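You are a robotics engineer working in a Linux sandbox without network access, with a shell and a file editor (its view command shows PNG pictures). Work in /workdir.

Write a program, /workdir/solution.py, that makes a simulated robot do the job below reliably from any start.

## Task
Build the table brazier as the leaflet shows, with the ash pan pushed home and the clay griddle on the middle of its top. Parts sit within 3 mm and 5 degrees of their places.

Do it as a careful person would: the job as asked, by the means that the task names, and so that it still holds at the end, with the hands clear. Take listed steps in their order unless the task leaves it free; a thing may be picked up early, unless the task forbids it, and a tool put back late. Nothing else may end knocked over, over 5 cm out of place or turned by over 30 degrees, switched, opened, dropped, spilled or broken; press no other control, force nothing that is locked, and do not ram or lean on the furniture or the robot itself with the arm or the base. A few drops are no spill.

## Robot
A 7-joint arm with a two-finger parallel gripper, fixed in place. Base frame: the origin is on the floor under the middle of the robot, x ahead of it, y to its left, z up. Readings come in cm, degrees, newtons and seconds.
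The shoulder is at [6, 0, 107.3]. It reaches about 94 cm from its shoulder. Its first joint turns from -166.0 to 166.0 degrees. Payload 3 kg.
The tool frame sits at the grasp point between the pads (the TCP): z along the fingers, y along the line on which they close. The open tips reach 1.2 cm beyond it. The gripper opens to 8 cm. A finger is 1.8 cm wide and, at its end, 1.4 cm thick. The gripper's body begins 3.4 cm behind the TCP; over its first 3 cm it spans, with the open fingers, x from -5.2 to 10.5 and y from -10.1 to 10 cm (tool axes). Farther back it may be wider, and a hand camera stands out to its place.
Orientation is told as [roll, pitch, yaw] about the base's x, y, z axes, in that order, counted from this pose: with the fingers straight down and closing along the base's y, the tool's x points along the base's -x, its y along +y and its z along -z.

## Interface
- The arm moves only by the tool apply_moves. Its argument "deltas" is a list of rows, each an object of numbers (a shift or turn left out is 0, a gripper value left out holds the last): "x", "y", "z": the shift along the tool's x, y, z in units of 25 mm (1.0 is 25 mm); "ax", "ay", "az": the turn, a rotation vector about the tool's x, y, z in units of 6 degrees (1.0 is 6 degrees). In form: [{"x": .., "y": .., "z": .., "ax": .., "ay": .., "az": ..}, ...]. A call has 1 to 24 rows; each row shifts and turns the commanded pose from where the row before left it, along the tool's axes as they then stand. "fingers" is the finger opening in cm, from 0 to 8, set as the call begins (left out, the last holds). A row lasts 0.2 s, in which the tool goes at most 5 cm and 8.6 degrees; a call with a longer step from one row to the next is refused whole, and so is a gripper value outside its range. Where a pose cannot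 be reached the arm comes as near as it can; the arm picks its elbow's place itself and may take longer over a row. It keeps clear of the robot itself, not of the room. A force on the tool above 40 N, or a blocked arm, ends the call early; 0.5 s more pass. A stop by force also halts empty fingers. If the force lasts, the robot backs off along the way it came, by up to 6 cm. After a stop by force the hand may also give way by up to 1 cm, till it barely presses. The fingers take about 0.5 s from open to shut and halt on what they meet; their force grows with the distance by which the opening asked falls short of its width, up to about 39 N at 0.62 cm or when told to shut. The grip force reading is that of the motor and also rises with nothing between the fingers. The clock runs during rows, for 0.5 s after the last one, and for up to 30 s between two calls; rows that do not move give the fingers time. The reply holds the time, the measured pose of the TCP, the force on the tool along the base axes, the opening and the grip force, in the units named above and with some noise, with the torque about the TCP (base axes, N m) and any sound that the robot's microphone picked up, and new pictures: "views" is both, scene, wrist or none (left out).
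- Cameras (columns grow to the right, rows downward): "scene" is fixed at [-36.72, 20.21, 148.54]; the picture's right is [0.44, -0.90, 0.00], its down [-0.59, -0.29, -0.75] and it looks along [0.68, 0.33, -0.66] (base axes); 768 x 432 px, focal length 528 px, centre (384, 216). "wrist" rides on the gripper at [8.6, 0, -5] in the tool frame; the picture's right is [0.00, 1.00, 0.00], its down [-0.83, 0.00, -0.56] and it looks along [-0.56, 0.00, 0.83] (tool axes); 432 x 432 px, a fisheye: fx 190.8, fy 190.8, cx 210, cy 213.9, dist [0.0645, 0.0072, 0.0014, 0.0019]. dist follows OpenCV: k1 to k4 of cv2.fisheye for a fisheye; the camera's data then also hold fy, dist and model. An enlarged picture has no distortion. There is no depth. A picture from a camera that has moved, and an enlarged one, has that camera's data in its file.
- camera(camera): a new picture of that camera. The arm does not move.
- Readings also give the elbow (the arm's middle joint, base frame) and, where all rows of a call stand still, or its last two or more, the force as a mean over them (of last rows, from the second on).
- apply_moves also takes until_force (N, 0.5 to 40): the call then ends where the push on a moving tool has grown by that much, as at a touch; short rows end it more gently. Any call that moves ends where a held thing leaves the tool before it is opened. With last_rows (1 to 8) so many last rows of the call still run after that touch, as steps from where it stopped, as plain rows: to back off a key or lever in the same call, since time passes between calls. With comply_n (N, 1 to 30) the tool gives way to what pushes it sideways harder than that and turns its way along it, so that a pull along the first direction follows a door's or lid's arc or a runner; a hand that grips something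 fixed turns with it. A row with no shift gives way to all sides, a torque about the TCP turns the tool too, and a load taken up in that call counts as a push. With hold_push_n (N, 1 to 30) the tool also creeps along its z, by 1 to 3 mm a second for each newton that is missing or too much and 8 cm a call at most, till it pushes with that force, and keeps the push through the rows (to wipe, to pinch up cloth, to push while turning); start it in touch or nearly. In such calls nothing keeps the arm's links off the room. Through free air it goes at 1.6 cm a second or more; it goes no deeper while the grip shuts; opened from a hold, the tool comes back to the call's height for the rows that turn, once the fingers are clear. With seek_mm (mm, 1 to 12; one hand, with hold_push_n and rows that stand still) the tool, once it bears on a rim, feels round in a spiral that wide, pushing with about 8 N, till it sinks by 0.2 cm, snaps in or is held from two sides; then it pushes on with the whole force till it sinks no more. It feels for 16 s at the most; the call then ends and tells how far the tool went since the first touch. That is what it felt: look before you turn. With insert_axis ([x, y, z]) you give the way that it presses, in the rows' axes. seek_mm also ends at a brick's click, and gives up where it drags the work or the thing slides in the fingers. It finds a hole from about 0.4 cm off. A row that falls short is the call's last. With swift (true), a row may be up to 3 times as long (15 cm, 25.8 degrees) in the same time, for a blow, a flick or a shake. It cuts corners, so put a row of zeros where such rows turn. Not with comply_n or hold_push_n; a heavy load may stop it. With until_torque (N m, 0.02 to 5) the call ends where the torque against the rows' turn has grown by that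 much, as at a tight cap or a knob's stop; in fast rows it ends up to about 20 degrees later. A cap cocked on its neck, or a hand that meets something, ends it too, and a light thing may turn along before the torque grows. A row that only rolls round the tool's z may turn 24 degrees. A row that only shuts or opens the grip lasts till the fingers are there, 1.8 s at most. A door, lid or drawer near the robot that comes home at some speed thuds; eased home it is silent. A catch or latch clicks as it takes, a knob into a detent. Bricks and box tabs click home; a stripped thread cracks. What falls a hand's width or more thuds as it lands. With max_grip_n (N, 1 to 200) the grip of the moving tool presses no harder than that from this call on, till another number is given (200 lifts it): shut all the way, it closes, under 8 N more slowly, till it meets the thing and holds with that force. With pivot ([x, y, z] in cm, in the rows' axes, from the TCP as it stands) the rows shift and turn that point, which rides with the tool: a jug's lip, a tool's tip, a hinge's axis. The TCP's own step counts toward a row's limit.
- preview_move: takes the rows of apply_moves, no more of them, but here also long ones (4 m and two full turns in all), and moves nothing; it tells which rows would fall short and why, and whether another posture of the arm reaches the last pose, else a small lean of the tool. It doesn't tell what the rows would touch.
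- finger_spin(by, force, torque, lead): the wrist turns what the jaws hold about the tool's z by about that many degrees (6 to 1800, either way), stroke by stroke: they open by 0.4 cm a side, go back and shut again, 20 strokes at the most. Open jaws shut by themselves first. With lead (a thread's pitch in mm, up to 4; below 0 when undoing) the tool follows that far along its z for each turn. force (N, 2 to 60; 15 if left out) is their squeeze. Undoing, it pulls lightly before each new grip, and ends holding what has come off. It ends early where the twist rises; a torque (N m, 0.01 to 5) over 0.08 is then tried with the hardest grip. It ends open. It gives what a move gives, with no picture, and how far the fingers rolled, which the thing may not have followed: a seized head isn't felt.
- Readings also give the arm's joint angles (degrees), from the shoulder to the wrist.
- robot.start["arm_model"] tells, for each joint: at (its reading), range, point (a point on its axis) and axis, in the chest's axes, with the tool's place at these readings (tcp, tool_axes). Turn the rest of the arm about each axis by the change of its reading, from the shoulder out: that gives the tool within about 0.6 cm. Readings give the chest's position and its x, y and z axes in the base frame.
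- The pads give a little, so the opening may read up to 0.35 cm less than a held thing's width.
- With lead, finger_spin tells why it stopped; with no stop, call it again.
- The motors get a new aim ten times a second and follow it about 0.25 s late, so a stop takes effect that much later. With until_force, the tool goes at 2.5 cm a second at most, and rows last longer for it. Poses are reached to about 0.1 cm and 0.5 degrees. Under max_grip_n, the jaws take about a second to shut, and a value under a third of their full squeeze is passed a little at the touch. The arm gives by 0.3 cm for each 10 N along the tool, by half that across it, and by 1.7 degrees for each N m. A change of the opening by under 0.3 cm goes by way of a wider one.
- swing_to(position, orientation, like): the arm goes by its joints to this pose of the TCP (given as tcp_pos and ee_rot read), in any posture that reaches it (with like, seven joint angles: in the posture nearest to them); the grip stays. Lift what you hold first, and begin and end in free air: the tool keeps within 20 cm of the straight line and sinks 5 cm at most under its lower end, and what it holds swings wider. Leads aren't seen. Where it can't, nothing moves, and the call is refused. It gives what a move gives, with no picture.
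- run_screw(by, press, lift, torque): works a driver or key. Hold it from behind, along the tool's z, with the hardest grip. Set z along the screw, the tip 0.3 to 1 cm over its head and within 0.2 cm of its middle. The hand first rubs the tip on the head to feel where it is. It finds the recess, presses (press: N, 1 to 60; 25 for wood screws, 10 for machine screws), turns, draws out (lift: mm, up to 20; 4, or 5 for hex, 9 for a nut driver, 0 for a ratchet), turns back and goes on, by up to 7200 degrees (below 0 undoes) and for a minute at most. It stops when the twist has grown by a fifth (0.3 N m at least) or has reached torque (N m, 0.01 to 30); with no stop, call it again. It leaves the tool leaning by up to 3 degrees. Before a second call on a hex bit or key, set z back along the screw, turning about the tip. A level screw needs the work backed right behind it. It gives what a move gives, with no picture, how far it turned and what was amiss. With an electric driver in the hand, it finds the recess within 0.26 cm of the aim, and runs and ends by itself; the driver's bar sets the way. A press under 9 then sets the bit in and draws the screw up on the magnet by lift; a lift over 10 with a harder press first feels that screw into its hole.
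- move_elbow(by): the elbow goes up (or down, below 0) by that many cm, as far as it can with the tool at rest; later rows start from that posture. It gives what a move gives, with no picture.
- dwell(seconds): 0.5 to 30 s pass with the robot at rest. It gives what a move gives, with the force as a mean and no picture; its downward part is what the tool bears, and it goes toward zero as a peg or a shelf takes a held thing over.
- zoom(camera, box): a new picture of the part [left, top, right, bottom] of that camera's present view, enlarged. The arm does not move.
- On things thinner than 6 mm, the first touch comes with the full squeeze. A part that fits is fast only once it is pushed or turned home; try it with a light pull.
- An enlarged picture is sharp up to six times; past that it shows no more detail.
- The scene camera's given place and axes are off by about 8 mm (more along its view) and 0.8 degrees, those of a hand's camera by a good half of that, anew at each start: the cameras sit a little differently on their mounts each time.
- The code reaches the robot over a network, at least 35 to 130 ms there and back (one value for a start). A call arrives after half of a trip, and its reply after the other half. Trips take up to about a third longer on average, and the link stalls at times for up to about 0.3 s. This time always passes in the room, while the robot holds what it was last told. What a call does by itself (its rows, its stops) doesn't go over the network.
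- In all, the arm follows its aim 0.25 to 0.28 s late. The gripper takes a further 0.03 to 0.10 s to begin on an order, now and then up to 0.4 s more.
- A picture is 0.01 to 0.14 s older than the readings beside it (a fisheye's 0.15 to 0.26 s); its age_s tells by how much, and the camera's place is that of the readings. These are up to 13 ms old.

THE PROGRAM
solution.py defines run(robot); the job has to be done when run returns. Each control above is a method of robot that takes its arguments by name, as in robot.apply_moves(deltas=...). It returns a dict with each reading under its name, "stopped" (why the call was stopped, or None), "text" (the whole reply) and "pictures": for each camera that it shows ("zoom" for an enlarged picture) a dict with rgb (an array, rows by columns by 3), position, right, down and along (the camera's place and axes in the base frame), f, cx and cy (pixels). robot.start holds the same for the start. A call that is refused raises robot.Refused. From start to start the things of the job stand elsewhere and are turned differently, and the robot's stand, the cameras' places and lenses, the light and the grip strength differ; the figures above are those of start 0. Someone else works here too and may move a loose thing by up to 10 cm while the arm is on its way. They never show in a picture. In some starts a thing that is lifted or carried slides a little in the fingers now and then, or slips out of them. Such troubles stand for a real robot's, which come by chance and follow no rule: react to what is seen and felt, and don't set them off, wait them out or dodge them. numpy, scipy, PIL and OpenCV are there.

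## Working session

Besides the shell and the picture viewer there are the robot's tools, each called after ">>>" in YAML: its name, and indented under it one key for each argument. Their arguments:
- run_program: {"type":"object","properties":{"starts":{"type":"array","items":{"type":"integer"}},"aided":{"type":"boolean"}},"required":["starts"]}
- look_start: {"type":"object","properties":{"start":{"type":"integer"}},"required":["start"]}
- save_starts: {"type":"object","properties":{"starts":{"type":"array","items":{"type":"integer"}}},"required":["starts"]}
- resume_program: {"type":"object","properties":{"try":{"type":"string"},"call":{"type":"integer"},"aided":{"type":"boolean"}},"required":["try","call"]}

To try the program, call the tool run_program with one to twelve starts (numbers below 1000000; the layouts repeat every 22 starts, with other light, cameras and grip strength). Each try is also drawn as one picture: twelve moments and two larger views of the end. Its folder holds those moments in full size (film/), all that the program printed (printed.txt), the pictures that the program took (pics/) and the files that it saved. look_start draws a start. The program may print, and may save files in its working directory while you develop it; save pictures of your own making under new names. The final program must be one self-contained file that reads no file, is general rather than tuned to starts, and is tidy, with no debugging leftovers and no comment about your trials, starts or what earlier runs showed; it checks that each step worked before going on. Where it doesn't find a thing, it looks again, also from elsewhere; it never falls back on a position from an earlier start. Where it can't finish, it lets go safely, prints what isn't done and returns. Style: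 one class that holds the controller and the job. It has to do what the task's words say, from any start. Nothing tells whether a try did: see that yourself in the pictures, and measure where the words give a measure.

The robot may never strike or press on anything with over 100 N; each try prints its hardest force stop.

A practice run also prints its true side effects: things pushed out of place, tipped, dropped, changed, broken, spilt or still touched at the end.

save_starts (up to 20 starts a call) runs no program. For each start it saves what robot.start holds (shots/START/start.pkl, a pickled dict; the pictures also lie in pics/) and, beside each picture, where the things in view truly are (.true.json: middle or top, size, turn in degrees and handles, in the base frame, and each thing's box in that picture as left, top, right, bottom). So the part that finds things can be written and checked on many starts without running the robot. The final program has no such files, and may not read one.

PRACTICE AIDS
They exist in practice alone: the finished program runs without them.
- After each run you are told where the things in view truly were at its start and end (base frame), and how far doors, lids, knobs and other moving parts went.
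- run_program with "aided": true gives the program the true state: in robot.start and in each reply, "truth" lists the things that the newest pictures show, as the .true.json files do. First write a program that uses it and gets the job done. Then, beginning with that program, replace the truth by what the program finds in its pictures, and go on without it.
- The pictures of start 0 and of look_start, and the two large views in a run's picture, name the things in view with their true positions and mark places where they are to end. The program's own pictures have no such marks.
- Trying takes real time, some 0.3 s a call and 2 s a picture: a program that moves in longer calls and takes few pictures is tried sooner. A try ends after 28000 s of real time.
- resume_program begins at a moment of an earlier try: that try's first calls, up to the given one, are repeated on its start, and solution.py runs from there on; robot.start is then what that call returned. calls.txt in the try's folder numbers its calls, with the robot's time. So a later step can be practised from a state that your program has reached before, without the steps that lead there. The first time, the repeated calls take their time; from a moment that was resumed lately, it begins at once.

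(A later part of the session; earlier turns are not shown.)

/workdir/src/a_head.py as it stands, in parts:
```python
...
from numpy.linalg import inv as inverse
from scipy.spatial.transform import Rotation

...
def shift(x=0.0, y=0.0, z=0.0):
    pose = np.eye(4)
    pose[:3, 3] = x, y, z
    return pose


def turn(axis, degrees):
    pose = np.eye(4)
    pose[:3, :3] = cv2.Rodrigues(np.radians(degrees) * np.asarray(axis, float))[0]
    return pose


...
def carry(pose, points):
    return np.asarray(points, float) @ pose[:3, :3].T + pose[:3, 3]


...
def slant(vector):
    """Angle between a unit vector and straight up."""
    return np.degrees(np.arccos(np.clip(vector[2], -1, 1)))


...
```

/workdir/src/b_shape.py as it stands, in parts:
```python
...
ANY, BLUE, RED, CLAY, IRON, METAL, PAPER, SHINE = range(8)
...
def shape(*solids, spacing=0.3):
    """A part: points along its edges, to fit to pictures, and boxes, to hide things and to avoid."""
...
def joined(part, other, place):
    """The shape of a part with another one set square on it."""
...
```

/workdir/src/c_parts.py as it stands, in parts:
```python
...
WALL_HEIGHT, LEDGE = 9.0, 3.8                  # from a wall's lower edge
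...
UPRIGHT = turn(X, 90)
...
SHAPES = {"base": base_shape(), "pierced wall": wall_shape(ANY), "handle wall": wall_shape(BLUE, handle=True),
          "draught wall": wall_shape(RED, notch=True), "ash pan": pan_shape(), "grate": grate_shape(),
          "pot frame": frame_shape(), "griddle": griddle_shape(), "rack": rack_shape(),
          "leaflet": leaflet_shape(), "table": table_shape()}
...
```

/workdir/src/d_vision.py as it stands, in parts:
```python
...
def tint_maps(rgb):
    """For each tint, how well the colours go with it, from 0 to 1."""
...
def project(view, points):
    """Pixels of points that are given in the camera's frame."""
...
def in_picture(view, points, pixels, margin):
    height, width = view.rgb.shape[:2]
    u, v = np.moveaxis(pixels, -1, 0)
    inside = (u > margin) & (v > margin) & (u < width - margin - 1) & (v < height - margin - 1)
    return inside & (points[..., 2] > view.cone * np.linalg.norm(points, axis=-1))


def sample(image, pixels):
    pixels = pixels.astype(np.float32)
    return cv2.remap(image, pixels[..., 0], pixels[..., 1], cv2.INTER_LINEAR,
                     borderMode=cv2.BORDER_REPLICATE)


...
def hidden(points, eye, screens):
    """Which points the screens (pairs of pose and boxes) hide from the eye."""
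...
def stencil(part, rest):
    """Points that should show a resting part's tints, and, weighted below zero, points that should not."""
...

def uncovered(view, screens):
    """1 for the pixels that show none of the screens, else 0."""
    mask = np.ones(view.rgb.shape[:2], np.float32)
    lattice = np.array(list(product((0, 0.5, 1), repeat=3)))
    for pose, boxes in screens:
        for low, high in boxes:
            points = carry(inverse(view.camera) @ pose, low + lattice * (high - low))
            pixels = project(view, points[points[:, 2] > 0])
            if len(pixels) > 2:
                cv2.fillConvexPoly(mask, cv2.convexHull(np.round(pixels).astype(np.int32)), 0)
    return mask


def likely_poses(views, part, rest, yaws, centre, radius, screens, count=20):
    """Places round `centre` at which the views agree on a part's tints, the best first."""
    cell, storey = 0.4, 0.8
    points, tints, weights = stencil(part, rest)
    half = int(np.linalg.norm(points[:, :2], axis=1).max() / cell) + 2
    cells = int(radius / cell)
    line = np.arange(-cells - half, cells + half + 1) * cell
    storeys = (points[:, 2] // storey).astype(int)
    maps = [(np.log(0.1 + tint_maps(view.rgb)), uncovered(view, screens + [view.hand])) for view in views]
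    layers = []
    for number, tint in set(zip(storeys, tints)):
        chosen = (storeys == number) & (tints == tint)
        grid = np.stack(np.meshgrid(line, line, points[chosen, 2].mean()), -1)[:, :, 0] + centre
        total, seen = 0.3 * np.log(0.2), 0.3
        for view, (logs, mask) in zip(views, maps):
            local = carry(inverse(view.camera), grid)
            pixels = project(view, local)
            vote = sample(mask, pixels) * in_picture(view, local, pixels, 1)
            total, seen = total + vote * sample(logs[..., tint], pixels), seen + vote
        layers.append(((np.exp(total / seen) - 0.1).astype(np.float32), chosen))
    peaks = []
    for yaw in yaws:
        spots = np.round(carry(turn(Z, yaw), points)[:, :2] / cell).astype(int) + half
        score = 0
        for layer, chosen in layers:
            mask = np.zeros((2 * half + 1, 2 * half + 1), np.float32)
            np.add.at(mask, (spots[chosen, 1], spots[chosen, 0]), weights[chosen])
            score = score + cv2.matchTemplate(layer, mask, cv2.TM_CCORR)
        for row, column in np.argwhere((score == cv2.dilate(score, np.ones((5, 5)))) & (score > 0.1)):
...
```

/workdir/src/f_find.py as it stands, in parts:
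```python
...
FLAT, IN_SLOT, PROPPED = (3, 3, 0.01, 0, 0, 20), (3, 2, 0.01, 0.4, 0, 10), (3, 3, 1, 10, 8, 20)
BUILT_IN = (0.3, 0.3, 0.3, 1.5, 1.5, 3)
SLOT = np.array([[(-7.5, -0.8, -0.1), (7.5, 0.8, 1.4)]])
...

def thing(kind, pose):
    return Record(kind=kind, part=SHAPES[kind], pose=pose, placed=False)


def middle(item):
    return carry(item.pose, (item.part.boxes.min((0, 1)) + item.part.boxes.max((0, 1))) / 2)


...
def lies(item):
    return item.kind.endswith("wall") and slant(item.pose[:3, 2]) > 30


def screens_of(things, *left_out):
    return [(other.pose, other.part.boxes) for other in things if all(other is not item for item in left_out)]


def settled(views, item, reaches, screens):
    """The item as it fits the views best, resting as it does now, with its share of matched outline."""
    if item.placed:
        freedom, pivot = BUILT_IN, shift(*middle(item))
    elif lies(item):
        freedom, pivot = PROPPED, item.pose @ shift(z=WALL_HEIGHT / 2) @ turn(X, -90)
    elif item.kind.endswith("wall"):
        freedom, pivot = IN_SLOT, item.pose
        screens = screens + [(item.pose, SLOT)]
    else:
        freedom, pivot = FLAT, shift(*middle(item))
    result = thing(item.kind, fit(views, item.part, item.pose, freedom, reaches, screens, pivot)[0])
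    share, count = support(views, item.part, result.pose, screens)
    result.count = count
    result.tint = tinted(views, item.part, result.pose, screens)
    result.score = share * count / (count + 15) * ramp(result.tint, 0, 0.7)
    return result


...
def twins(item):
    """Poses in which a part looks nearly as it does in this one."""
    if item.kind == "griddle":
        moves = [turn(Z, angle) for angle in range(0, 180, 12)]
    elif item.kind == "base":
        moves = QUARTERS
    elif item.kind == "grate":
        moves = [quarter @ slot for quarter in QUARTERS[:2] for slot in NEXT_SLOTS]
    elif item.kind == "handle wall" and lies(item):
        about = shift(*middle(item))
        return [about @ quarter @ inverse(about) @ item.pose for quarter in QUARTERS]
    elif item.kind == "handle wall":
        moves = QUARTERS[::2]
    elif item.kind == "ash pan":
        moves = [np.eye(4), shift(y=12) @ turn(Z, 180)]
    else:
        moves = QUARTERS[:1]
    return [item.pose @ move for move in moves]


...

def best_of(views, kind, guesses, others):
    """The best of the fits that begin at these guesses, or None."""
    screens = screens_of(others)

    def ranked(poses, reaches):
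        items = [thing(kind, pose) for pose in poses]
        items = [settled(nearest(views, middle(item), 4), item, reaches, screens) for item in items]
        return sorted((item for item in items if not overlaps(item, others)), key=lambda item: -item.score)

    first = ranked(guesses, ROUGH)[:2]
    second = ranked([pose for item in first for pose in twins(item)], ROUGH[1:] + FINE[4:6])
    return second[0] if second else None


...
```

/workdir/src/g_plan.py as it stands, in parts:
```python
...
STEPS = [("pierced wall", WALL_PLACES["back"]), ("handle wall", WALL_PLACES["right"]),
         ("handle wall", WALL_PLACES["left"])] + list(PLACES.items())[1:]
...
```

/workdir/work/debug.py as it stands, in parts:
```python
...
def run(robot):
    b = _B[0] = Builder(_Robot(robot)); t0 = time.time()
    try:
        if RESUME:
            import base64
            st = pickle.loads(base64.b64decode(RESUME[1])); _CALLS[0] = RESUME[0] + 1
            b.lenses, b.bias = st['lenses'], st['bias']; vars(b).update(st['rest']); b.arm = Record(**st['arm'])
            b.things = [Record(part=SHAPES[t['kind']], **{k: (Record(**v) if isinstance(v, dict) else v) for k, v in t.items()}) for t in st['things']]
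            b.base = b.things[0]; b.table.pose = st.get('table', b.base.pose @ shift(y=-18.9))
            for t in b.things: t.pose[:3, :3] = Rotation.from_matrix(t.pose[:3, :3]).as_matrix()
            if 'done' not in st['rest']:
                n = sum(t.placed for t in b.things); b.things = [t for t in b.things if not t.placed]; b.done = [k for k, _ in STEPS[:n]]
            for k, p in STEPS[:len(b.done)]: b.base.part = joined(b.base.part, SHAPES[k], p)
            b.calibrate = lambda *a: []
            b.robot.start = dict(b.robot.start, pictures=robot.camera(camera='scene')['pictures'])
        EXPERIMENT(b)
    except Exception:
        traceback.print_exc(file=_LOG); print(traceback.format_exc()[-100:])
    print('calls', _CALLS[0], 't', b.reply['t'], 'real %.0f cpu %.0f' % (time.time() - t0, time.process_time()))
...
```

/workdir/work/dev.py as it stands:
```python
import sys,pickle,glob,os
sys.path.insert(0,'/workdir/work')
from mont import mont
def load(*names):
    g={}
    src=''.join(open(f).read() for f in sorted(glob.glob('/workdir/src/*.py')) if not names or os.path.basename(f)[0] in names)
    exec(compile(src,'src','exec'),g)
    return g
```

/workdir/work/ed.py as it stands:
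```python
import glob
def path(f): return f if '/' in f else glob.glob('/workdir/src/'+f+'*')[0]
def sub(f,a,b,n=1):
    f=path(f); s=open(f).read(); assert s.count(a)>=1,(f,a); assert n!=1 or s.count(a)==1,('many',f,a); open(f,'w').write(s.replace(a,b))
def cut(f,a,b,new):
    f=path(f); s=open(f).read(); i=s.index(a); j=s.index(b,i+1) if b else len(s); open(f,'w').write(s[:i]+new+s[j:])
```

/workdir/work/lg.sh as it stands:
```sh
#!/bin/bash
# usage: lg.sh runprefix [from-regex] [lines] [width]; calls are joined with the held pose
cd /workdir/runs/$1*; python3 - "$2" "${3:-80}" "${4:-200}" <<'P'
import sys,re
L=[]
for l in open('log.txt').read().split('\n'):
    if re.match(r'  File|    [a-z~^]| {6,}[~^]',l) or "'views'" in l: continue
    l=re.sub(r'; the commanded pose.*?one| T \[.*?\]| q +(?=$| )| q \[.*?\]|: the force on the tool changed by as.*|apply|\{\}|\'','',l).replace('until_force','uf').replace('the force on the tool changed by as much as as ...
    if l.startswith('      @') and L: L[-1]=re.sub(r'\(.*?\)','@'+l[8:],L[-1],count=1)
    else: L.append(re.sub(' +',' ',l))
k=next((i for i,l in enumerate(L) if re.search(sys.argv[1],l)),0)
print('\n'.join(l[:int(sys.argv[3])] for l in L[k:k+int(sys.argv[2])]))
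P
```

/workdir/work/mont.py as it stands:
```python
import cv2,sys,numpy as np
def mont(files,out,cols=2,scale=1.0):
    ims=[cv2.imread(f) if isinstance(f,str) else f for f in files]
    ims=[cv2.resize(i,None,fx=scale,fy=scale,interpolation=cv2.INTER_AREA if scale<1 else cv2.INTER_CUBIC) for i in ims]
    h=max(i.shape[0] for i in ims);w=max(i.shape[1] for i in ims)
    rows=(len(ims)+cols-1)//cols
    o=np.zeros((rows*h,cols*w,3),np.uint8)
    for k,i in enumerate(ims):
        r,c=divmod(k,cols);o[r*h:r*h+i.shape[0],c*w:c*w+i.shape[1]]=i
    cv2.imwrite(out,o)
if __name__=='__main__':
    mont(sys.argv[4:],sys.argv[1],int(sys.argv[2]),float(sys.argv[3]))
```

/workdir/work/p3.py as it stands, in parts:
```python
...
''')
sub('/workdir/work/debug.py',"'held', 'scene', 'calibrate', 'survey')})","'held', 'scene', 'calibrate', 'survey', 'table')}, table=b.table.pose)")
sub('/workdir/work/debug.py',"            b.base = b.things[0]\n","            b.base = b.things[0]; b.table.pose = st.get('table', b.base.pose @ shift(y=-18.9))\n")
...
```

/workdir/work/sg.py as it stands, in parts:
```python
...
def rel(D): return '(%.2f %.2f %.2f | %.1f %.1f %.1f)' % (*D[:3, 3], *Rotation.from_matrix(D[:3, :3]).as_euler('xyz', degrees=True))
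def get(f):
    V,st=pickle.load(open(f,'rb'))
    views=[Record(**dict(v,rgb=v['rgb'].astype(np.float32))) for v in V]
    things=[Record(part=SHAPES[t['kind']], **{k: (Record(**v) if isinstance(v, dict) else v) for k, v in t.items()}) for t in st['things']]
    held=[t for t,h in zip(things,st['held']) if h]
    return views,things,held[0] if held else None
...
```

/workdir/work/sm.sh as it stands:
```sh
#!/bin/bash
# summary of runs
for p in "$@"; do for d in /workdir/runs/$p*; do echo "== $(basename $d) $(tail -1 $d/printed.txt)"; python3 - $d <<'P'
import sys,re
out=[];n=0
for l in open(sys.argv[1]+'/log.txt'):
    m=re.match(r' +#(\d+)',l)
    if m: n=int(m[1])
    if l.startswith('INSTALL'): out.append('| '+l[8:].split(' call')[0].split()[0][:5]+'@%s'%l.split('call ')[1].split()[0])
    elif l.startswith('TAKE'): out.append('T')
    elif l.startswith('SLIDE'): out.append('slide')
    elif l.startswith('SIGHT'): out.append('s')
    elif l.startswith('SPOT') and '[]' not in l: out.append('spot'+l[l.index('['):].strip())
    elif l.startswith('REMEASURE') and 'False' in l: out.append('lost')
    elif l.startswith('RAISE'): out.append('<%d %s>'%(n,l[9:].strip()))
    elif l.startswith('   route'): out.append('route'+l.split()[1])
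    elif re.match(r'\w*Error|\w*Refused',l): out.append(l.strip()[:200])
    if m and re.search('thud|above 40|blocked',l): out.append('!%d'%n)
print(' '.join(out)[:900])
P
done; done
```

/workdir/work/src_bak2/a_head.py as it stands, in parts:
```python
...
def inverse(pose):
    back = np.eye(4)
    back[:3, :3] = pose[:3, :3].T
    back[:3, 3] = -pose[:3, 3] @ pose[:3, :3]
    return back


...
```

>>> run_program:
  starts: [3,4,5,7,9,10,11,12,13,15]
  aided: true

```text
start 3: the program ran to its end; ended at 105 s after 43 calls; force stops 0; side effects: none; picture: runs/033_start3/film.png
truly, at the start (base frame, cm): pierced wall middle [42.1, 42.0, 79.3], turned -4.0 degrees; handle wall middle [42.4, 45.3, 79.3], turned -4.0 degrees; handle wall middle [39.5, 57.3, 75.6], turned -15.0 degrees; draught wall middle [41.9, 38.7, 79.3], turned -4.0 degrees; ash pan middle [59.0, 42.3, 75.7], turned -17.0 degrees; fire grate middle [56.9, 64.8, 75.5], turned -16.0 degrees; pot frame middle [1.0, 62.5, 75.0], turned 0.0 degrees; clay griddle middle [3.0, 44.0, 75.5], turned 20.0 degrees; wall rack middle [42.3, 44.8, 75.1], turned -4.0 degrees; brazier base middle [23.5, 49.1, 79.9], turned 0.0 degrees
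truly, at the end (base frame, cm): pierced wall middle [42.1, 40.2, 80.1], turned -4.0 degrees; handle wall middle [42.4, 45.3, 79.3], turned -4.0 degrees; handle wall middle [39.5, 57.3, 75.6], turned -15.0 degrees; draught wall middle [41.9, 38.6, 79.3], turned -4.0 degrees; ash pan middle [59.0, 42.3, 75.7], turned -17.0 degrees; fire grate middle [56.9, 64.8, 75.5], turned -16.0 degrees; pot frame middle [1.0, 62.5, 75.0], turned 0.0 degrees; clay griddle middle [3.0, 44.0, 75.5], turned 20.0 degrees; wall rack middle [42.3, 44.8, 75.1], turned -4.0 degrees; brazier base middle [23.5, 49.1, 79.9], turned 0.0 degrees
calls 43 t 104.8 real 250 cpu 45

start 4: the program ran to its end; ended at 106 s after 43 calls; force stops 0; side effects: none; picture: runs/033_start4/film.png
truly, at the start (base frame, cm): pierced wall middle [43.0, 37.2, 79.3], turned 0.0 degrees; handle wall middle [31.1, 58.2, 75.5], turned -168.0 degrees; handle wall middle [42.8, 29.0, 75.8], turned 38.0 degrees; draught wall middle [43.0, 33.9, 79.3], turned 0.0 degrees; ash pan middle [58.5, 41.1, 75.7], turned 0.0 degrees; fire grate middle [56.0, 58.0, 75.5], turned 0.0 degrees; pot frame middle [1.0, 57.5, 75.0], turned 0.0 degrees; clay griddle middle [3.0, 39.0, 75.5], turned 20.0 degrees; wall rack middle [43.0, 40.0, 75.1], turned 0.0 degrees
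truly, at the end (base frame, cm): pierced wall middle [38.9, 47.7, 75.6], turned 0.0 degrees; handle wall middle [31.1, 58.2, 75.5], turned -168.0 degrees; handle wall middle [42.8, 28.9, 75.8], turned 37.0 degrees; draught wall middle [43.0, 33.8, 79.3], turned 0.0 degrees; ash pan middle [58.5, 41.1, 75.7], turned 0.0 degrees; fire grate middle [56.0, 58.0, 75.5], turned 0.0 degrees; pot frame middle [1.0, 57.5, 75.0], turned 0.0 degrees; clay griddle middle [3.0, 39.0, 75.5], turned 20.0 degrees; wall rack middle [43.0, 39.8, 75.1], turned 0.0 degrees; brazier base middle [23.5, 44.1, 79.9], turned 0.0 degrees; brazier leaflet middle [26.5, 75.4, 87.3], turned 0.0 degrees
calls 43 t 105.7 real 258 cpu 46

start 5: the program ran to its end; ended at 134 s after 56 calls; force stops 0; side effects: none; picture: runs/033_start5/film.png
truly, at the start (base frame, cm): pierced wall middle [58.8, 4.4, 79.3], turned -44.0 degrees; handle wall middle [61.1, 6.7, 79.3], turned -44.0 degrees; handle wall middle [72.8, 18.9, 75.5], turned -99.0 degrees; draught wall middle [56.5, 2.0, 79.3], turned -44.0 degrees; ash pan middle [74.0, -3.1, 75.7], turned -36.0 degrees; fire grate middle [87.8, 8.8, 75.5], turned 143.0 degrees; pot frame middle [44.9, 50.6, 75.0], turned -45.0 degrees; clay griddle middle [33.2, 36.1, 75.5], turned -25.0 degrees; brazier base middle [51.4, 25.2, 79.9], turned -45.0 degrees; wall rack middle [60.8, 6.4, 75.1], turned -44.0 degrees
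truly, at the end (base frame, cm): pierced wall middle [58.9, 4.1, 79.3], turned -44.0 degrees; handle wall middle [61.1, 6.7, 79.3], turned -44.0 degrees; handle wall middle [72.8, 18.9, 75.5], turned -99.0 degrees; draught wall middle [56.5, 2.0, 79.3], turned -44.0 degrees; ash pan middle [74.0, -3.1, 75.7], turned -36.0 degrees; fire grate middle [87.8, 8.8, 75.5], turned 143.0 degrees; pot frame middle [44.9, 50.6, 75.0], turned -45.0 degrees; clay griddle middle [33.2, 36.1, 75.5], turned -25.0 degrees; wall rack middle [60.8, 6.4, 75.1], turned -44.0 degrees; brazier base middle [51.4, 25.2, 79.9], turned -45.0 degrees
the pierced wall slipped out of the fingers
calls 56 t 133.7 real 277 cpu 52

start 7: the program ran to its end; ended at 174 s after 75 calls; force stops 0; side effects: none; picture: runs/033_start7/film.png
truly, at the start (base frame, cm): pierced wall middle [48.1, 34.1, 79.3], turned -2.0 degrees; handle wall middle [45.5, 57.2, 75.5], turned -50.0 degrees; handle wall middle [48.3, 41.9, 79.3], turned -2.0 degrees; draught wall middle [48.0, 30.8, 79.3], turned -2.0 degrees; ash pan middle [63.4, 39.7, 75.7], turned -1.0 degrees; fire grate middle [62.6, 58.2, 75.5], turned 82.0 degrees; pot frame middle [6.0, 57.5, 75.0], turned 0.0 degrees; clay griddle middle [8.0, 39.0, 75.5], turned 20.0 degrees; hinge fork middle [-15.7, 37.5, 76.8], turned 0.0 degrees; ring bracket middle [-16.1, 47.6, 75.7], turned 4.0 degrees; column sleeve middle [-25.0, 38.5, 77.7], turned 0.0 degrees; brazier base middle [28.5, 44.1, 79.9], turned 0.0 degrees; hinge pin middle [-35.0, 35.7, 74.9], turned 0.0 degrees
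truly, at the end (base frame, cm): pierced wall middle [28.5, 52.1, 80.3], turned 0.0 degrees; handle wall middle [45.5, 57.2, 75.5], turned -50.0 degrees; handle wall middle [47.6, 37.8, 76.5], turned -3.0 degrees; draught wall middle [48.0, 30.8, 79.3], turned -2.0 degrees; ash pan middle [63.4, 39.7, 75.7], turned -1.0 degrees; fire grate middle [62.6, 58.2, 75.5], turned 82.0 degrees; pot frame middle [6.0, 57.5, 75.0], turned 0.0 degrees; clay griddle middle [8.0, 39.0, 75.5], turned 20.0 degrees; wall rack middle [48.2, 37.0, 75.1], turned -2.0 degrees; brazier base middle [28.5, 44.1, 79.9], turned 0.0 degrees; brazier leaflet middle [31.5, 75.4, 87.3], turned 0.0 degrees
calls 75 t 173.9 real 321 cpu 53

start 9: the program ran to its end; ended at 285 s after 145 calls; force stops 0; side effects: none; picture: runs/033_start9/film.png
truly, at the start (base frame, cm): pierced wall middle [41.3, 39.5, 79.3], turned 1.0 degrees; handle wall middle [40.9, 59.4, 75.5], turned 157.0 degrees; handle wall middle [41.3, 47.4, 79.3], turned 1.0 degrees; draught wall middle [41.4, 36.2, 79.3], turned 1.0 degrees; ash pan middle [58.5, 45.9, 75.7], turned 10.0 degrees; fire grate middle [59.1, 63.5, 75.5], turned 9.0 degrees; pot frame middle [1.0, 62.5, 75.0], turned 0.0 degrees; clay griddle middle [4.8, 43.1, 75.5], turned 87.0 degrees; wall rack middle [41.3, 42.3, 75.1], turned 1.0 degrees
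truly, at the end (base frame, cm): pierced wall middle [23.6, 57.1, 80.3], turned 0.0 degrees; handle wall middle [16.7, 50.6, 80.3], turned 90.0 degrees; handle wall middle [30.3, 50.5, 80.3], turned -91.0 degrees; draught wall middle [41.3, 42.6, 76.3], turned 3.0 degrees; ash pan middle [58.5, 45.9, 75.7], turned 10.0 degrees; fire grate middle [59.1, 63.5, 75.5], turned 9.0 degrees; pot frame middle [1.0, 62.5, 75.0], turned 0.0 degrees; clay griddle middle [4.8, 43.1, 75.5], turned 87.0 degrees; wall rack middle [41.3, 42.4, 75.1], turned 1.0 degrees; brazier base middle [23.5, 49.2, 79.9], turned 0.0 degrees; brazier leaflet middle [26.5, 80.4, 87.3], turned 0.0 degrees
calls 145 t 284.6 real 405 cpu 66

start 10: the program ran to its end; ended at 104 s after 42 calls; force stops 0; side effects: none; picture: runs/033_start10/film.png
truly, at the start (base frame, cm): pierced wall middle [54.8, 1.5, 79.3], turned -34.0 degrees; handle wall middle [75.9, 11.4, 75.5], turned 148.0 degrees; handle wall middle [59.2, 8.0, 79.3], turned -34.0 degrees; draught wall middle [52.9, -1.2, 79.3], turned -34.0 degrees; ash pan middle [70.1, -6.2, 75.7], turned -45.0 degrees; fire grate middle [92.7, 16.0, 75.5], turned -52.0 degrees; pot frame middle [41.4, 47.0, 75.0], turned -45.0 degrees; clay griddle middle [25.8, 35.6, 75.5], turned -122.0 degrees; brazier base middle [47.8, 21.7, 79.9], turned -45.0 degrees; ring bracket middle [18.7, 55.7, 75.7], turned -41.0 degrees; hinge fork middle [11.9, 48.2, 76.8], turned -45.0 degrees; brazier leaflet middle [72.3, 41.5, 87.3], turned -45.0 degrees
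truly, at the end (base frame, cm): pierced wall middle [54.2, 4.7, 76.3], turned -33.0 degrees; handle wall middle [75.9, 11.4, 75.5], turned 148.0 degrees; handle wall middle [59.2, 8.0, 79.3], turned -34.0 degrees; draught wall middle [53.0, -1.2, 79.3], turned -34.0 degrees; ash pan middle [70.1, -6.2, 75.7], turned -45.0 degrees; fire grate middle [92.7, 16.0, 75.5], turned -52.0 degrees; pot frame middle [41.4, 47.0, 75.0], turned -45.0 degrees; wall rack middle [56.4, 3.8, 75.1], turned -34.0 degrees; brazier base middle [47.8, 21.7, 79.9], turned -45.0 degrees; brazier leaflet middle [72.3, 41.5, 87.3], turned -45.0 degrees
calls 42 t 104.1 real 243 cpu 44

start 11: the program ran to its end; ended at 97 s after 42 calls; force stops 0; side effects: none; picture: runs/033_start11/film.png
truly, at the start (base frame, cm): pierced wall middle [52.1, 34.1, 79.3], turned -3.0 degrees; handle wall middle [52.3, 37.4, 79.3], turned -3.0 degrees; handle wall middle [53.0, 56.4, 75.5], turned 153.0 degrees; draught wall middle [51.9, 30.8, 79.3], turned -3.0 degrees; ash pan middle [68.2, 36.7, 75.7], turned 169.0 degrees; fire grate middle [70.0, 58.6, 75.5], turned 15.0 degrees; pot frame middle [13.1, 56.8, 75.0], turned -5.0 degrees; clay griddle middle [9.9, 35.7, 75.5], turned -25.0 degrees; wall rack middle [52.3, 36.9, 75.1], turned -3.0 degrees; brazier base middle [33.5, 44.1, 79.9], turned 0.0 degrees
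truly, at the end (base frame, cm): pierced wall middle [52.2, 35.9, 80.1], turned -3.0 degrees; handle wall middle [52.3, 37.7, 79.3], turned -3.0 degrees; handle wall middle [53.0, 56.4, 75.5], turned 153.0 degrees; draught wall middle [51.9, 30.8, 79.3], turned -3.0 degrees; ash pan middle [68.2, 36.7, 75.7], turned 169.0 degrees; fire grate middle [70.0, 58.6, 75.5], turned 15.0 degrees; pot frame middle [13.1, 56.8, 75.0], turned -5.0 degrees; clay griddle middle [9.9, 35.7, 75.5], turned -25.0 degrees; wall rack middle [52.3, 36.9, 75.1], turned -3.0 degrees; brazier base middle [33.5, 44.1, 79.9], turned 0.0 degrees
calls 42 t 96.6 real 254 cpu 45

start 12: the program ran to its end; ended at 98 s after 42 calls; force stops 0; side effects: none; picture: runs/033_start12/film.png
truly, at the start (base frame, cm): pierced wall middle [42.0, 34.8, 79.3], turned 4.0 degrees; handle wall middle [41.7, 54.6, 75.5], turned -169.0 degrees; handle wall middle [41.5, 42.6, 79.3], turned 4.0 degrees; draught wall middle [42.2, 31.5, 79.3], turned 4.0 degrees; ash pan middle [58.9, 38.5, 75.7], turned -25.0 degrees; fire grate middle [58.0, 60.3, 75.5], turned 84.0 degrees; pot frame middle [0.0, 56.8, 75.0], turned -5.0 degrees; clay griddle middle [2.5, 34.5, 75.5], turned 110.0 degrees; brazier base middle [23.5, 44.1, 79.9], turned 0.0 degrees; wall rack middle [41.8, 37.6, 75.1], turned 4.0 degrees; brazier leaflet middle [25.4, 76.0, 87.3], turned -1.0 degrees
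truly, at the end (base frame, cm): pierced wall middle [42.0, 34.7, 79.1], turned 4.0 degrees; handle wall middle [41.7, 54.6, 75.5], turned -169.0 degrees; handle wall middle [41.5, 42.6, 79.3], turned 4.0 degrees; draught wall middle [42.2, 31.3, 79.3], turned 4.0 degrees; ash pan middle [58.9, 38.5, 75.7], turned -25.0 degrees; fire grate middle [58.0, 60.3, 75.5], turned 84.0 degrees; pot frame middle [0.0, 56.8, 75.0], turned -5.0 degrees; clay griddle middle [2.5, 34.5, 75.5], turned 110.0 degrees; wall rack middle [41.8, 37.6, 75.1], turned 4.0 degrees; brazier base middle [23.5, 44.1, 79.9], turned 0.0 degrees
calls 42 t 98.2 real 253 cpu 45

start 13: the program ran to its end; ended at 155 s after 66 calls; force stops 0; side effects: none; picture: runs/033_start13/film.png
truly, at the start (base frame, cm): pierced wall middle [48.6, 39.4, 79.3], turned -3.0 degrees; handle wall middle [48.8, 42.6, 79.3], turned -3.0 degrees; handle wall middle [49.0, 47.2, 79.3], turned -3.0 degrees; draught wall middle [48.5, 36.1, 79.3], turned -3.0 degrees; ash pan middle [64.9, 47.0, 75.7], turned -8.0 degrees; fire grate middle [48.1, 60.4, 75.5], turned 82.0 degrees; pot frame middle [6.0, 62.5, 75.0], turned 0.0 degrees; clay griddle middle [8.0, 44.0, 75.5], turned 20.0 degrees; hinge fork middle [-15.7, 42.5, 76.8], turned 0.0 degrees; ring bracket middle [-16.1, 52.6, 75.7], turned 4.0 degrees; column sleeve middle [-25.0, 43.5, 77.7], turned 0.0 degrees; hinge pin middle [-35.0, 40.7, 74.9], turned 0.0 degrees; brazier base middle [28.5, 49.1, 79.9], turned 0.0 degrees
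truly, at the end (base frame, cm): pierced wall middle [28.5, 57.0, 80.3], turned 0.0 degrees; handle wall middle [48.7, 42.6, 79.3], turned -3.0 degrees; handle wall middle [49.0, 47.1, 79.3], turned -3.0 degrees; draught wall middle [48.5, 36.1, 79.3], turned -3.0 degrees; ash pan middle [64.9, 47.0, 75.7], turned -8.0 degrees; fire grate middle [48.1, 60.4, 75.5], turned 82.0 degrees; pot frame middle [6.0, 62.5, 75.0], turned 0.0 degrees; clay griddle middle [8.0, 44.0, 75.5], turned 20.0 degrees; wall rack middle [48.8, 42.1, 75.1], turned -3.0 degrees; brazier base middle [28.5, 49.1, 79.9], turned 0.0 degrees
the handle wall slipped out of the fingers
calls 66 t 154.4 real 302 cpu 52

start 15: the program ran to its end; ended at 203 s after 92 calls; force stops 0; side effects: none; picture: runs/033_start15/film.png
truly, at the start (base frame, cm): pierced wall middle [58.3, 7.0, 79.3], turned -52.0 degrees; handle wall middle [60.9, 9.0, 79.3], turned -52.0 degrees; handle wall middle [76.1, 12.4, 75.5], turned -45.0 degrees; draught wall middle [55.7, 5.0, 79.3], turned -52.0 degrees; ash pan middle [72.2, -6.4, 75.7], turned -41.0 degrees; fire grate middle [91.9, 16.8, 75.5], turned -114.0 degrees; pot frame middle [44.9, 50.6, 75.0], turned -45.0 degrees; clay griddle middle [33.3, 35.6, 75.5], turned -25.0 degrees; wall rack middle [60.5, 8.8, 75.1], turned -52.0 degrees
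truly, at the end (base frame, cm): pierced wall middle [56.9, 30.9, 80.3], turned -45.0 degrees; handle wall middle [57.1, 21.4, 80.3], turned -135.0 degrees; handle wall middle [75.2, 10.1, 75.6], turned -30.0 degrees; draught wall middle [55.7, 5.0, 79.3], turned -52.0 degrees; ash pan middle [72.2, -6.4, 75.7], turned -41.0 degrees; fire grate middle [91.9, 16.8, 75.5], turned -114.0 degrees; pot frame middle [44.9, 50.6, 75.0], turned -45.0 degrees; clay griddle middle [33.3, 35.6, 75.5], turned -25.0 degrees; wall rack middle [60.5, 8.7, 75.1], turned -52.0 degrees; brazier base middle [51.4, 25.2, 79.9], turned -45.0 degrees; brazier leaflet middle [75.6, 45.2, 87.3], turned -45.0 degrees
the handle wall slipped out of the fingers
calls 92 t 203.0 real 348 cpu 60
```

```bash
cd /workdir/work; ./sm.sh 033; grep "^DROP\|^VIEWS" ../runs/033*/log.txt | cut -c9-130 | sed 's/log.txt//'; python3 mont.py m1.png 1 0.42 $(ls ../runs/03[23]*/d*_drop.jpg | head -6)
```

```text
== 033_start10 calls 42 t 104.1 real 243 cpu 44
| pierc@20 T !32
== 033_start11 calls 42 t 96.6 real 254 cpu 45
| pierc@20 T
== 033_start12 calls 42 t 98.2 real 253 cpu 45
| pierc@20 T
== 033_start13 calls 66 t 154.4 real 302 cpu 52
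| pierc@20 T s | handl@45 T <56 glide the handle wall slipped out of the fingers>
== 033_start15 calls 92 t 203.0 real 348 cpu 60
| pierc@20 T s | handl@44 T s s | handl@72 T s <84 travel the handle wall slipped out of the fingers>
== 033_start3 calls 43 t 104.8 real 250 cpu 45
| pierc@20 T
== 033_start4 calls 43 t 105.7 real 258 cpu 46
| pierc@20 T !33
== 033_start5 calls 56 t 133.7 real 277 cpu 52
spot['ash pan'] spot['ash pan'] | pierc@36 T <46 glide the pierced wall slipped out of the fingers>
== 033_start7 calls 75 t 173.9 real 321 cpu 53
| pierc@20 T s s | handl@52 T !65
== 033_start9 calls 145 t 284.6 real 405 cpu 66
| pierc@20 T s | handl@45 T s | handl@72 T s s s s | draug@123 T
033_start10/:DROP pierced wall 7 of 17 (17.08 -5.97 13.63 | 0.3 0.1 8.9)
033_start10/:VIEWS d004_drop [(array([16.5, -8.7,  2.4]), 90), (array([16.5, -8.7,  2.4]), 90)]
033_start11/:DROP pierced wall 2 of 17 (18.64 -11.48 7.47 | 0.4 -0.1 -3.2)
033_start11/:VIEWS d004_drop [(array([18.7, -9.6,  6.1]), 24), (array([18.7, -9.6,  6.1]), 24)]
033_start12/:DROP pierced wall 2 of 16 (18.37 -7.40 5.31 | -0.0 -0.0 -176.4)
033_start12/:VIEWS d004_drop [(array([ 18.6, -10.7,   5.1]), 48), (array([ 18.6, -10.7,   5.1]), 48)]
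033_start13/:VIEWS d008_drop [(array([20.2, -8.1,  5.4]), 2), (array([20.5, -3.6,  5.4]), 3), (array([20.2, -8.1,  
033_start15/:VIEWS d014_drop [(array([6.8, 0.1, 6.3]), 0), (array([27.6,  4.9,  1.6]), 96), (array([6.8, 0.1, 6.3])
033_start3/:DROP pierced wall 3 of 14 (18.71 -8.44 10.09 | 0.5 -0.0 176.3)
033_start3/:VIEWS d004_drop [(array([ 18.7, -10.3,   6.1]), 24), (array([ 18.7, -10.3,   6.1]), 24)]
033_start4/:DROP pierced wall 6 of 15 (16.43 -4.74 12.29 | -1.5 0.0 0.0)
033_start4/:VIEWS d004_drop [(array([15.4,  2.2,  1.6]), 109), (array([15.4,  2.2,  1.6]), 109)]
033_start5/:VIEWS d006_drop [(array([ 20.2, -11. ,   5.3]), 3), (array([ 20.2, -11. ,   5.3]), 3)]
033_start7/:DROP handle wall 5 of 21 (19.36 -3.41 13.59 | 1.7 0.2 -4.0)
033_start7/:VIEWS d009_drop [(array([17.1, 11.6,  1.4]), 105), (array([19.1, -7.8,  2.4]), 90), (array([17.1, 11.6,
033_start9/:DROP draught wall 5 of 15 (17.76 -6.29 9.88 | 2.2 0.1 1.0)
033_start9/:VIEWS d020_drop [(array([17.8, -7.9,  2.3]), 90), (array([17.8, -7.9,  2.3]), 90)]
```

```bash
cd /workdir/work; ./lg.sh 033_start5 '#4[4-6] ' 4 170; ./lg.sh 033_start13 '#5[4-6] ' 4 170;  ./lg.sh 033_start15 '#8[1-4] ' 5 170; cat > vw.py <<'E'
from sg import *
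import cv2
rows=[]
for f in sys.argv[2:]:
    views,things,_=get(f); d=pickle.load(open(f[:f.rindex('/')]+'/drop.pkl','rb'))
    ims=[]
    for v in views[:int(sys.argv[1])]:
        c=project(v,carry(inverse(v.camera),d['centre'])).astype(int); c=np.clip(c,110,322)
        ims.append(cv2.resize(v.rgb[c[1]-110:c[1]+110,c[0]-110:c[0]+110,::-1].astype(np.uint8),(300,300)))
    im=np.hstack(ims); cv2.putText(im,f.split('/')[-2],(4,16),0,.5,(0,255,0),1); rows.append(im)
while len(rows)%2: rows.append(rows[0]*0)
cv2.imwrite('m1.png',np.vstack([np.hstack(rows[i:i+2]) for i in range(0,len(rows),2)]))
E
python3 vw.py 3 ../runs/032_start1/d*_drop.pkl ../runs/033_start{3,4,7,9,10,11,12}/d*_drop.pkl
```

```text
 #44 t113.2 7 {uf: 5} (19.95 -10.95 9.20 | 0.7 0.0 1.2) F [-0.3, 0.1, 0.8] w 1.32 0.1 
 #45 t114.9 4 {fingers: 0.0} (19.94 -10.97 9.21 | 0.5 0.0 1.6) F [-0.36, -0.31, 0.3] w 0.21 39.4
 #46 t116.9 7 {uf: 15} (20.14 -10.98 12.33 | 0.6 0.0 1.6) F [0.4, 0.1, 1.3] w 0.0 29.5 
RAISE in glide the pierced wall slipped out of the fingers
 #54 t132.1 7 {uf: 5} (20.23 -8.36 9.08 | -1.9 -0.0 177.2) F [-0.5, 0.4, 0.2] w 1.32 0.2 
 #55 t133.7 4 {fingers: 0.0} (20.23 -8.37 9.16 | -1.8 0.1 177.2) F [-0.44, -0.32, 2.25] w 0.21 36.0
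 #56 t135.7 7 {uf: 15} (20.18 -8.34 12.12 | -1.9 0.1 177.2) F [0.1, 0.2, -0.8] w 0.0 25.3 
RAISE in glide the handle wall slipped out of the fingers
 #81 t182.5 4 {fingers: 0.0} (26.67 4.66 2.25 | -0.1 -15.0 90.1) F [-0.07, -0.02, 0.49] w 5.3 19.9
 #82 t185.7 13 {uf: 15} @(26.64 11.00 4.97 | 74.8 -0.2 -0.0) F [-0.5, 1.0, -3.0] w 5.22 18.2 
SIGHT handle wall base (-0.00 -0.00 0.00 | 0.0 0.0 -0.0) item (26.70 10.29 3.12 | 60.4 -0.3 -0.7) from grip (-0.12 -0.01 0.22 | 0.4 14.4 0.7) [0.83/207] err [-0.1 -0.1 -0
 #84 t188.7 24 (26.63 4.66 13.67 | -0.7 -15.2 90.1) F [0.4, -0.3, 2.4] w 0.0 15.0 STOP 4: the held thing left the tool 
RAISE in travel the handle wall slipped out of the fingers
```

View /workdir/work/m1.png

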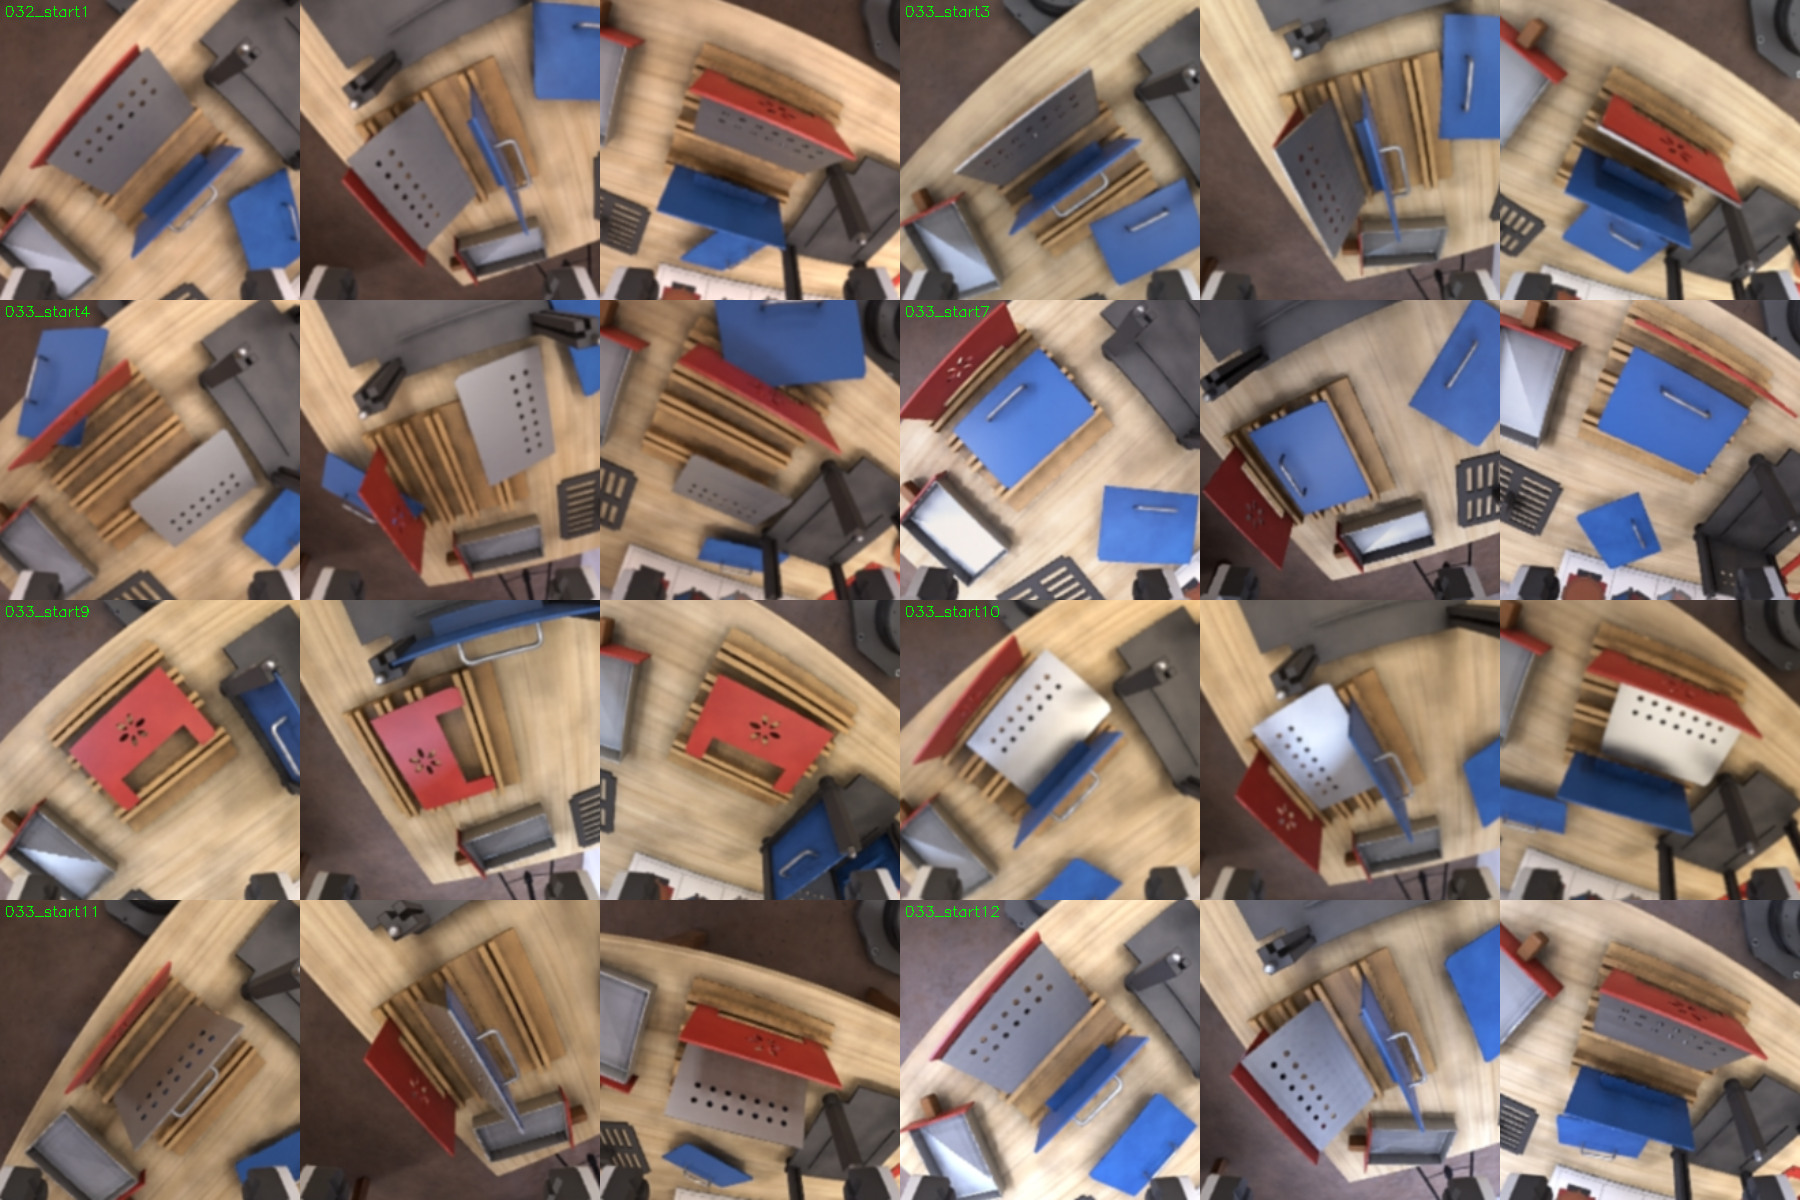

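```bash
cd /workdir/work; cat > p4.py <<'E'
from ed import *
cut('d','''def uncovered(''','''def likely_poses''','''def uncovered(view, screens):
    """1 for the pixels that show none of the screens, else 0."""
    mask = np.ones(view.rgb.shape[:2], np.float32)
    lattice = np.array(list(product((0, 0.5, 1), repeat=3)))
    for pose, boxes in screens:
        for low, high in boxes:
            points = carry(inverse(view.camera) @ pose, low + lattice * (high - low))
            pixels = project(view, points[points[:, 2] > 0])
            if len(pixels) > 2:
                cv2.fillConvexPoly(mask, cv2.convexHull(np.round(pixels).astype(np.int32)), 0)
    return mask


def agreement(views, maps, grid, tint, screens=None):
    """How well the views agree that the points of a grid have a tint. `maps` has each view's tints and mask."""
    total, seen = 0.3 * np.log(0.2), 0.3
    for view, (tints, mask) in zip(views, maps):
        local = carry(inverse(view.camera), grid)
        pixels = project(view, local)
        vote = sample(mask, pixels) * in_picture(view, local, pixels, 1)
        if screens:
            vote *= ~hidden(grid.reshape(-1, 3), view.camera[:3, 3], screens).reshape(vote.shape)
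        total, seen = total + vote * np.log(0.1 + sample(tints[..., tint], pixels)), seen + vote
    return (np.exp(total / seen) - 0.1).astype(np.float32)


''')
cut('d','''    maps = [(np.log(0.1''','''    peaks = []''','''    maps = [(tint_maps(view.rgb), uncovered(view, screens + [view.hand])) for view in views]
    layers = []
    for number, tint in set(zip(storeys, tints)):
        chosen = (storeys == number) & (tints == tint)
        grid = np.stack(np.meshgrid(line, line, points[chosen, 2].mean()), -1)[:, :, 0] + centre
        layers.append((agreement(views, maps, grid, tint), chosen))
''')
open(path('d'),'a').write('''

def tumbled_poses(views, part, rest, tint, centre, radius, screens, alike, count=24):
    """Poses at any slant in which a flat part fills the room where the views agree on its tint, the best first.

    `alike` are the screens that have this tint themselves.
    """
    cell, rim = 0.6, 16
    points, _, weights = stencil(part, rest)
    inside, around = (np.flatnonzero(chosen) for chosen in (weights > 0.1 * weights.max(), weights < 0))
    index = np.r_[inside[::len(inside) // 36 + 1], around[::len(around) // 24 + 1]]
    points, weights = points[index], np.where(weights[index] > 0, 1, -0.7)
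    middle_point = points[weights > 0].mean(0)
    line = np.arange(-int(radius / cell) - rim, int(radius / cell) + rim + 1) * cell
    floor = np.stack(np.meshgrid(line, line, 0), -1)[:, :, 0] + centre
    maps = [(tint_maps(view.rgb), uncovered(view, alike + [view.hand])) for view in views]
    room = np.array([agreement(views, maps, floor + z * Z, tint, screens) for z in np.arange(0.1, 17, cell)])
    room = np.pad(room, ((rim, rim), (0, 0), (0, 0)))
    seeds = ndimage.uniform_filter(room, (1, 5, 5))
    cells = np.argwhere(seeds[:, rim:-rim:2, rim:-rim:2] > 0.15) * (1, 2, 2) + (0, rim, rim)
    cells = cells[np.argsort(-seeds[tuple(cells.T)])[:2500]]
    turns = [turn(Z, towards) @ turn(Y, tilt) @ turn(Z, yaw) for tilt in range(0, 91, 10) for yaw in range(0, 180, 15)
             for towards in np.linspace(0, 360, 1 + int(28 * np.sin(np.radians(tilt))), endpoint=False)]
    strides = np.array(room.strides) // room.itemsize
    steps = np.array([np.round(carry(pose, points - middle_point)[:, [2, 1, 0]] / cell).astype(int) @ strides for pose in turns])
    scores = np.array([room.ravel()[start + steps] @ weights.astype(np.float32) for start in cells @ strides])
    kept = []
    for best in np.argsort(-scores.ravel())[:3000]:
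        (z, row, column), pose = cells[best // len(turns)], turns[best % len(turns)]
        pose = shift(*floor[row, column] + (0.1 + (z - rim) * cell) * Z) @ pose
        if len(kept) < count and all(np.linalg.norm(pose[:3, 3] - other[:3, 3]) > 2
                                     or np.abs(np.diag(pose.T @ other)[:3]).min() < 0.93 for other in kept):
            kept.append(pose)
    return [pose @ shift(*-middle_point) @ rest for pose in kept]


''')
sub('a','from scipy.spatial','from scipy import ndimage\nfrom scipy.spatial')
sub('f','''BUILT_IN = (0.3, 0.3, 0.3, 1.5, 1.5, 3)''','''BUILT_IN, ANYHOW = (0.3, 0.3, 0.3, 1.5, 1.5, 3), (2, 2, 2, 15, 15, 15)''')
sub('f','''def thing(kind, pose):
    return Record(kind=kind, part=SHAPES[kind], pose=pose, placed=False)''','''def thing(kind, pose, fallen=False):
    return Record(kind=kind, part=SHAPES[kind], pose=pose, placed=False, fallen=fallen)''')
sub('f','''    if item.placed:
        freedom, pivot = BUILT_IN, shift(*middle(item))''','''    if item.placed or item.fallen:
        freedom, pivot = ANYHOW if item.fallen else BUILT_IN, shift(*middle(item))''')
sub('f','''screens, pivot)[0])
    share''','''screens, pivot)[0], item.fallen)
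    share''')
sub('f','''    elif item.kind == "handle wall" and lies(item):''','''    elif item.kind.endswith("wall") and item.fallen:
        moves = [shift(z=WALL_HEIGHT / 2) @ turn(axis, 180) @ shift(z=-WALL_HEIGHT / 2) for axis in (0 * X, X, Y, Z)]
    elif item.kind == "handle wall" and lies(item):''')
sub('f','def best_of(views, kind, guesses, others):','def best_of(views, kind, guesses, others, fallen=False):')
sub('f','items = [thing(kind, pose) for pose in poses]','items = [thing(kind, pose, fallen) for pose in poses]')
open(path('f'),'a').write('''

def search_fallen(views, kind, centre, radius, others):
    """The likeliest part of this kind round a point, however it lies there, or None."""
    part, tint = SHAPES[kind], SHAPES[kind].tints[0] or METAL
    kin = (ANY, IRON, METAL, PAPER) if tint in (IRON, METAL) else (RED, CLAY) if tint != BLUE else (BLUE,)
    alike = [(other.pose, other.part.boxes[np.isin(other.part.box_owners, other.part.owners[np.isin(other.part.tints, kin)])])
             for other in others if other.kind != "rack"]
    guesses = tumbled_poses([view for view in views if view.dist is not None], part,
                            UPRIGHT if kind.endswith("wall") else np.eye(4), tint, centre, radius, screens_of(others), alike)
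    return best_of(views, kind, guesses, others, fallen=True)


''')
sub('/workdir/work/sg.py',"    held=[t for","    for t in things: t.fallen=getattr(t,'fallen',False)\n    held=[t for")
sub('/workdir/work/debug.py',"            b.base = b.things[0];","            for t in b.things: t.fallen = getattr(t, 'fallen', False)\n            b.base = b.things[0];")
E
python3 p4.py; cat > tf.py <<'E'
from sg import *
import cv2
for f in sys.argv[1:]:
    views,things,_=get(f); d=pickle.load(open(f[:f.rindex('/')]+'/drop.pkl','rb')); t=time.time()
    st=pickle.load(open(f,'rb'))[1]
    for k,p in STEPS[:len(st['rest']['done'])]: things[0].part=joined(things[0].part,SHAPES[k],p)
    it=search_fallen(views[:3],d['kind'],d['centre']-2*Z,14,things)
    tr=min(d['truth'],key=lambda t:np.linalg.norm(middle(it)-t['centre']))
    print(f.split('/')[-2],d['kind'],'%.2f'%it.score,it.count,(middle(it)-tr['centre']).round(2),'tilt %.1f/%d'%(slant(it.pose[:3,2]),tr['tilt']),rel(inverse(things[0].pose)@it.pose),'%.1fs'%(time.time()-t))
    pickle.dump(it.pose,open(f[:f.rindex('/')]+'/found.pkl','wb'))
E
python3 tf.py ../runs/032_start1/d*_drop.pkl ../runs/033*/d*_drop.pkl
```

```text
Traceback (most recent call last):
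  File "/workdir/work/tf.py", line 7, in <module>
    it=search_fallen(views[:3],d['kind'],d['centre']-2*Z,14,things)
  File "src", line 833, in search_fallen
  File "src", line 547, in tumbled_poses
IndexError: index 385496 is out of bounds for axis 0 with size 380701
```

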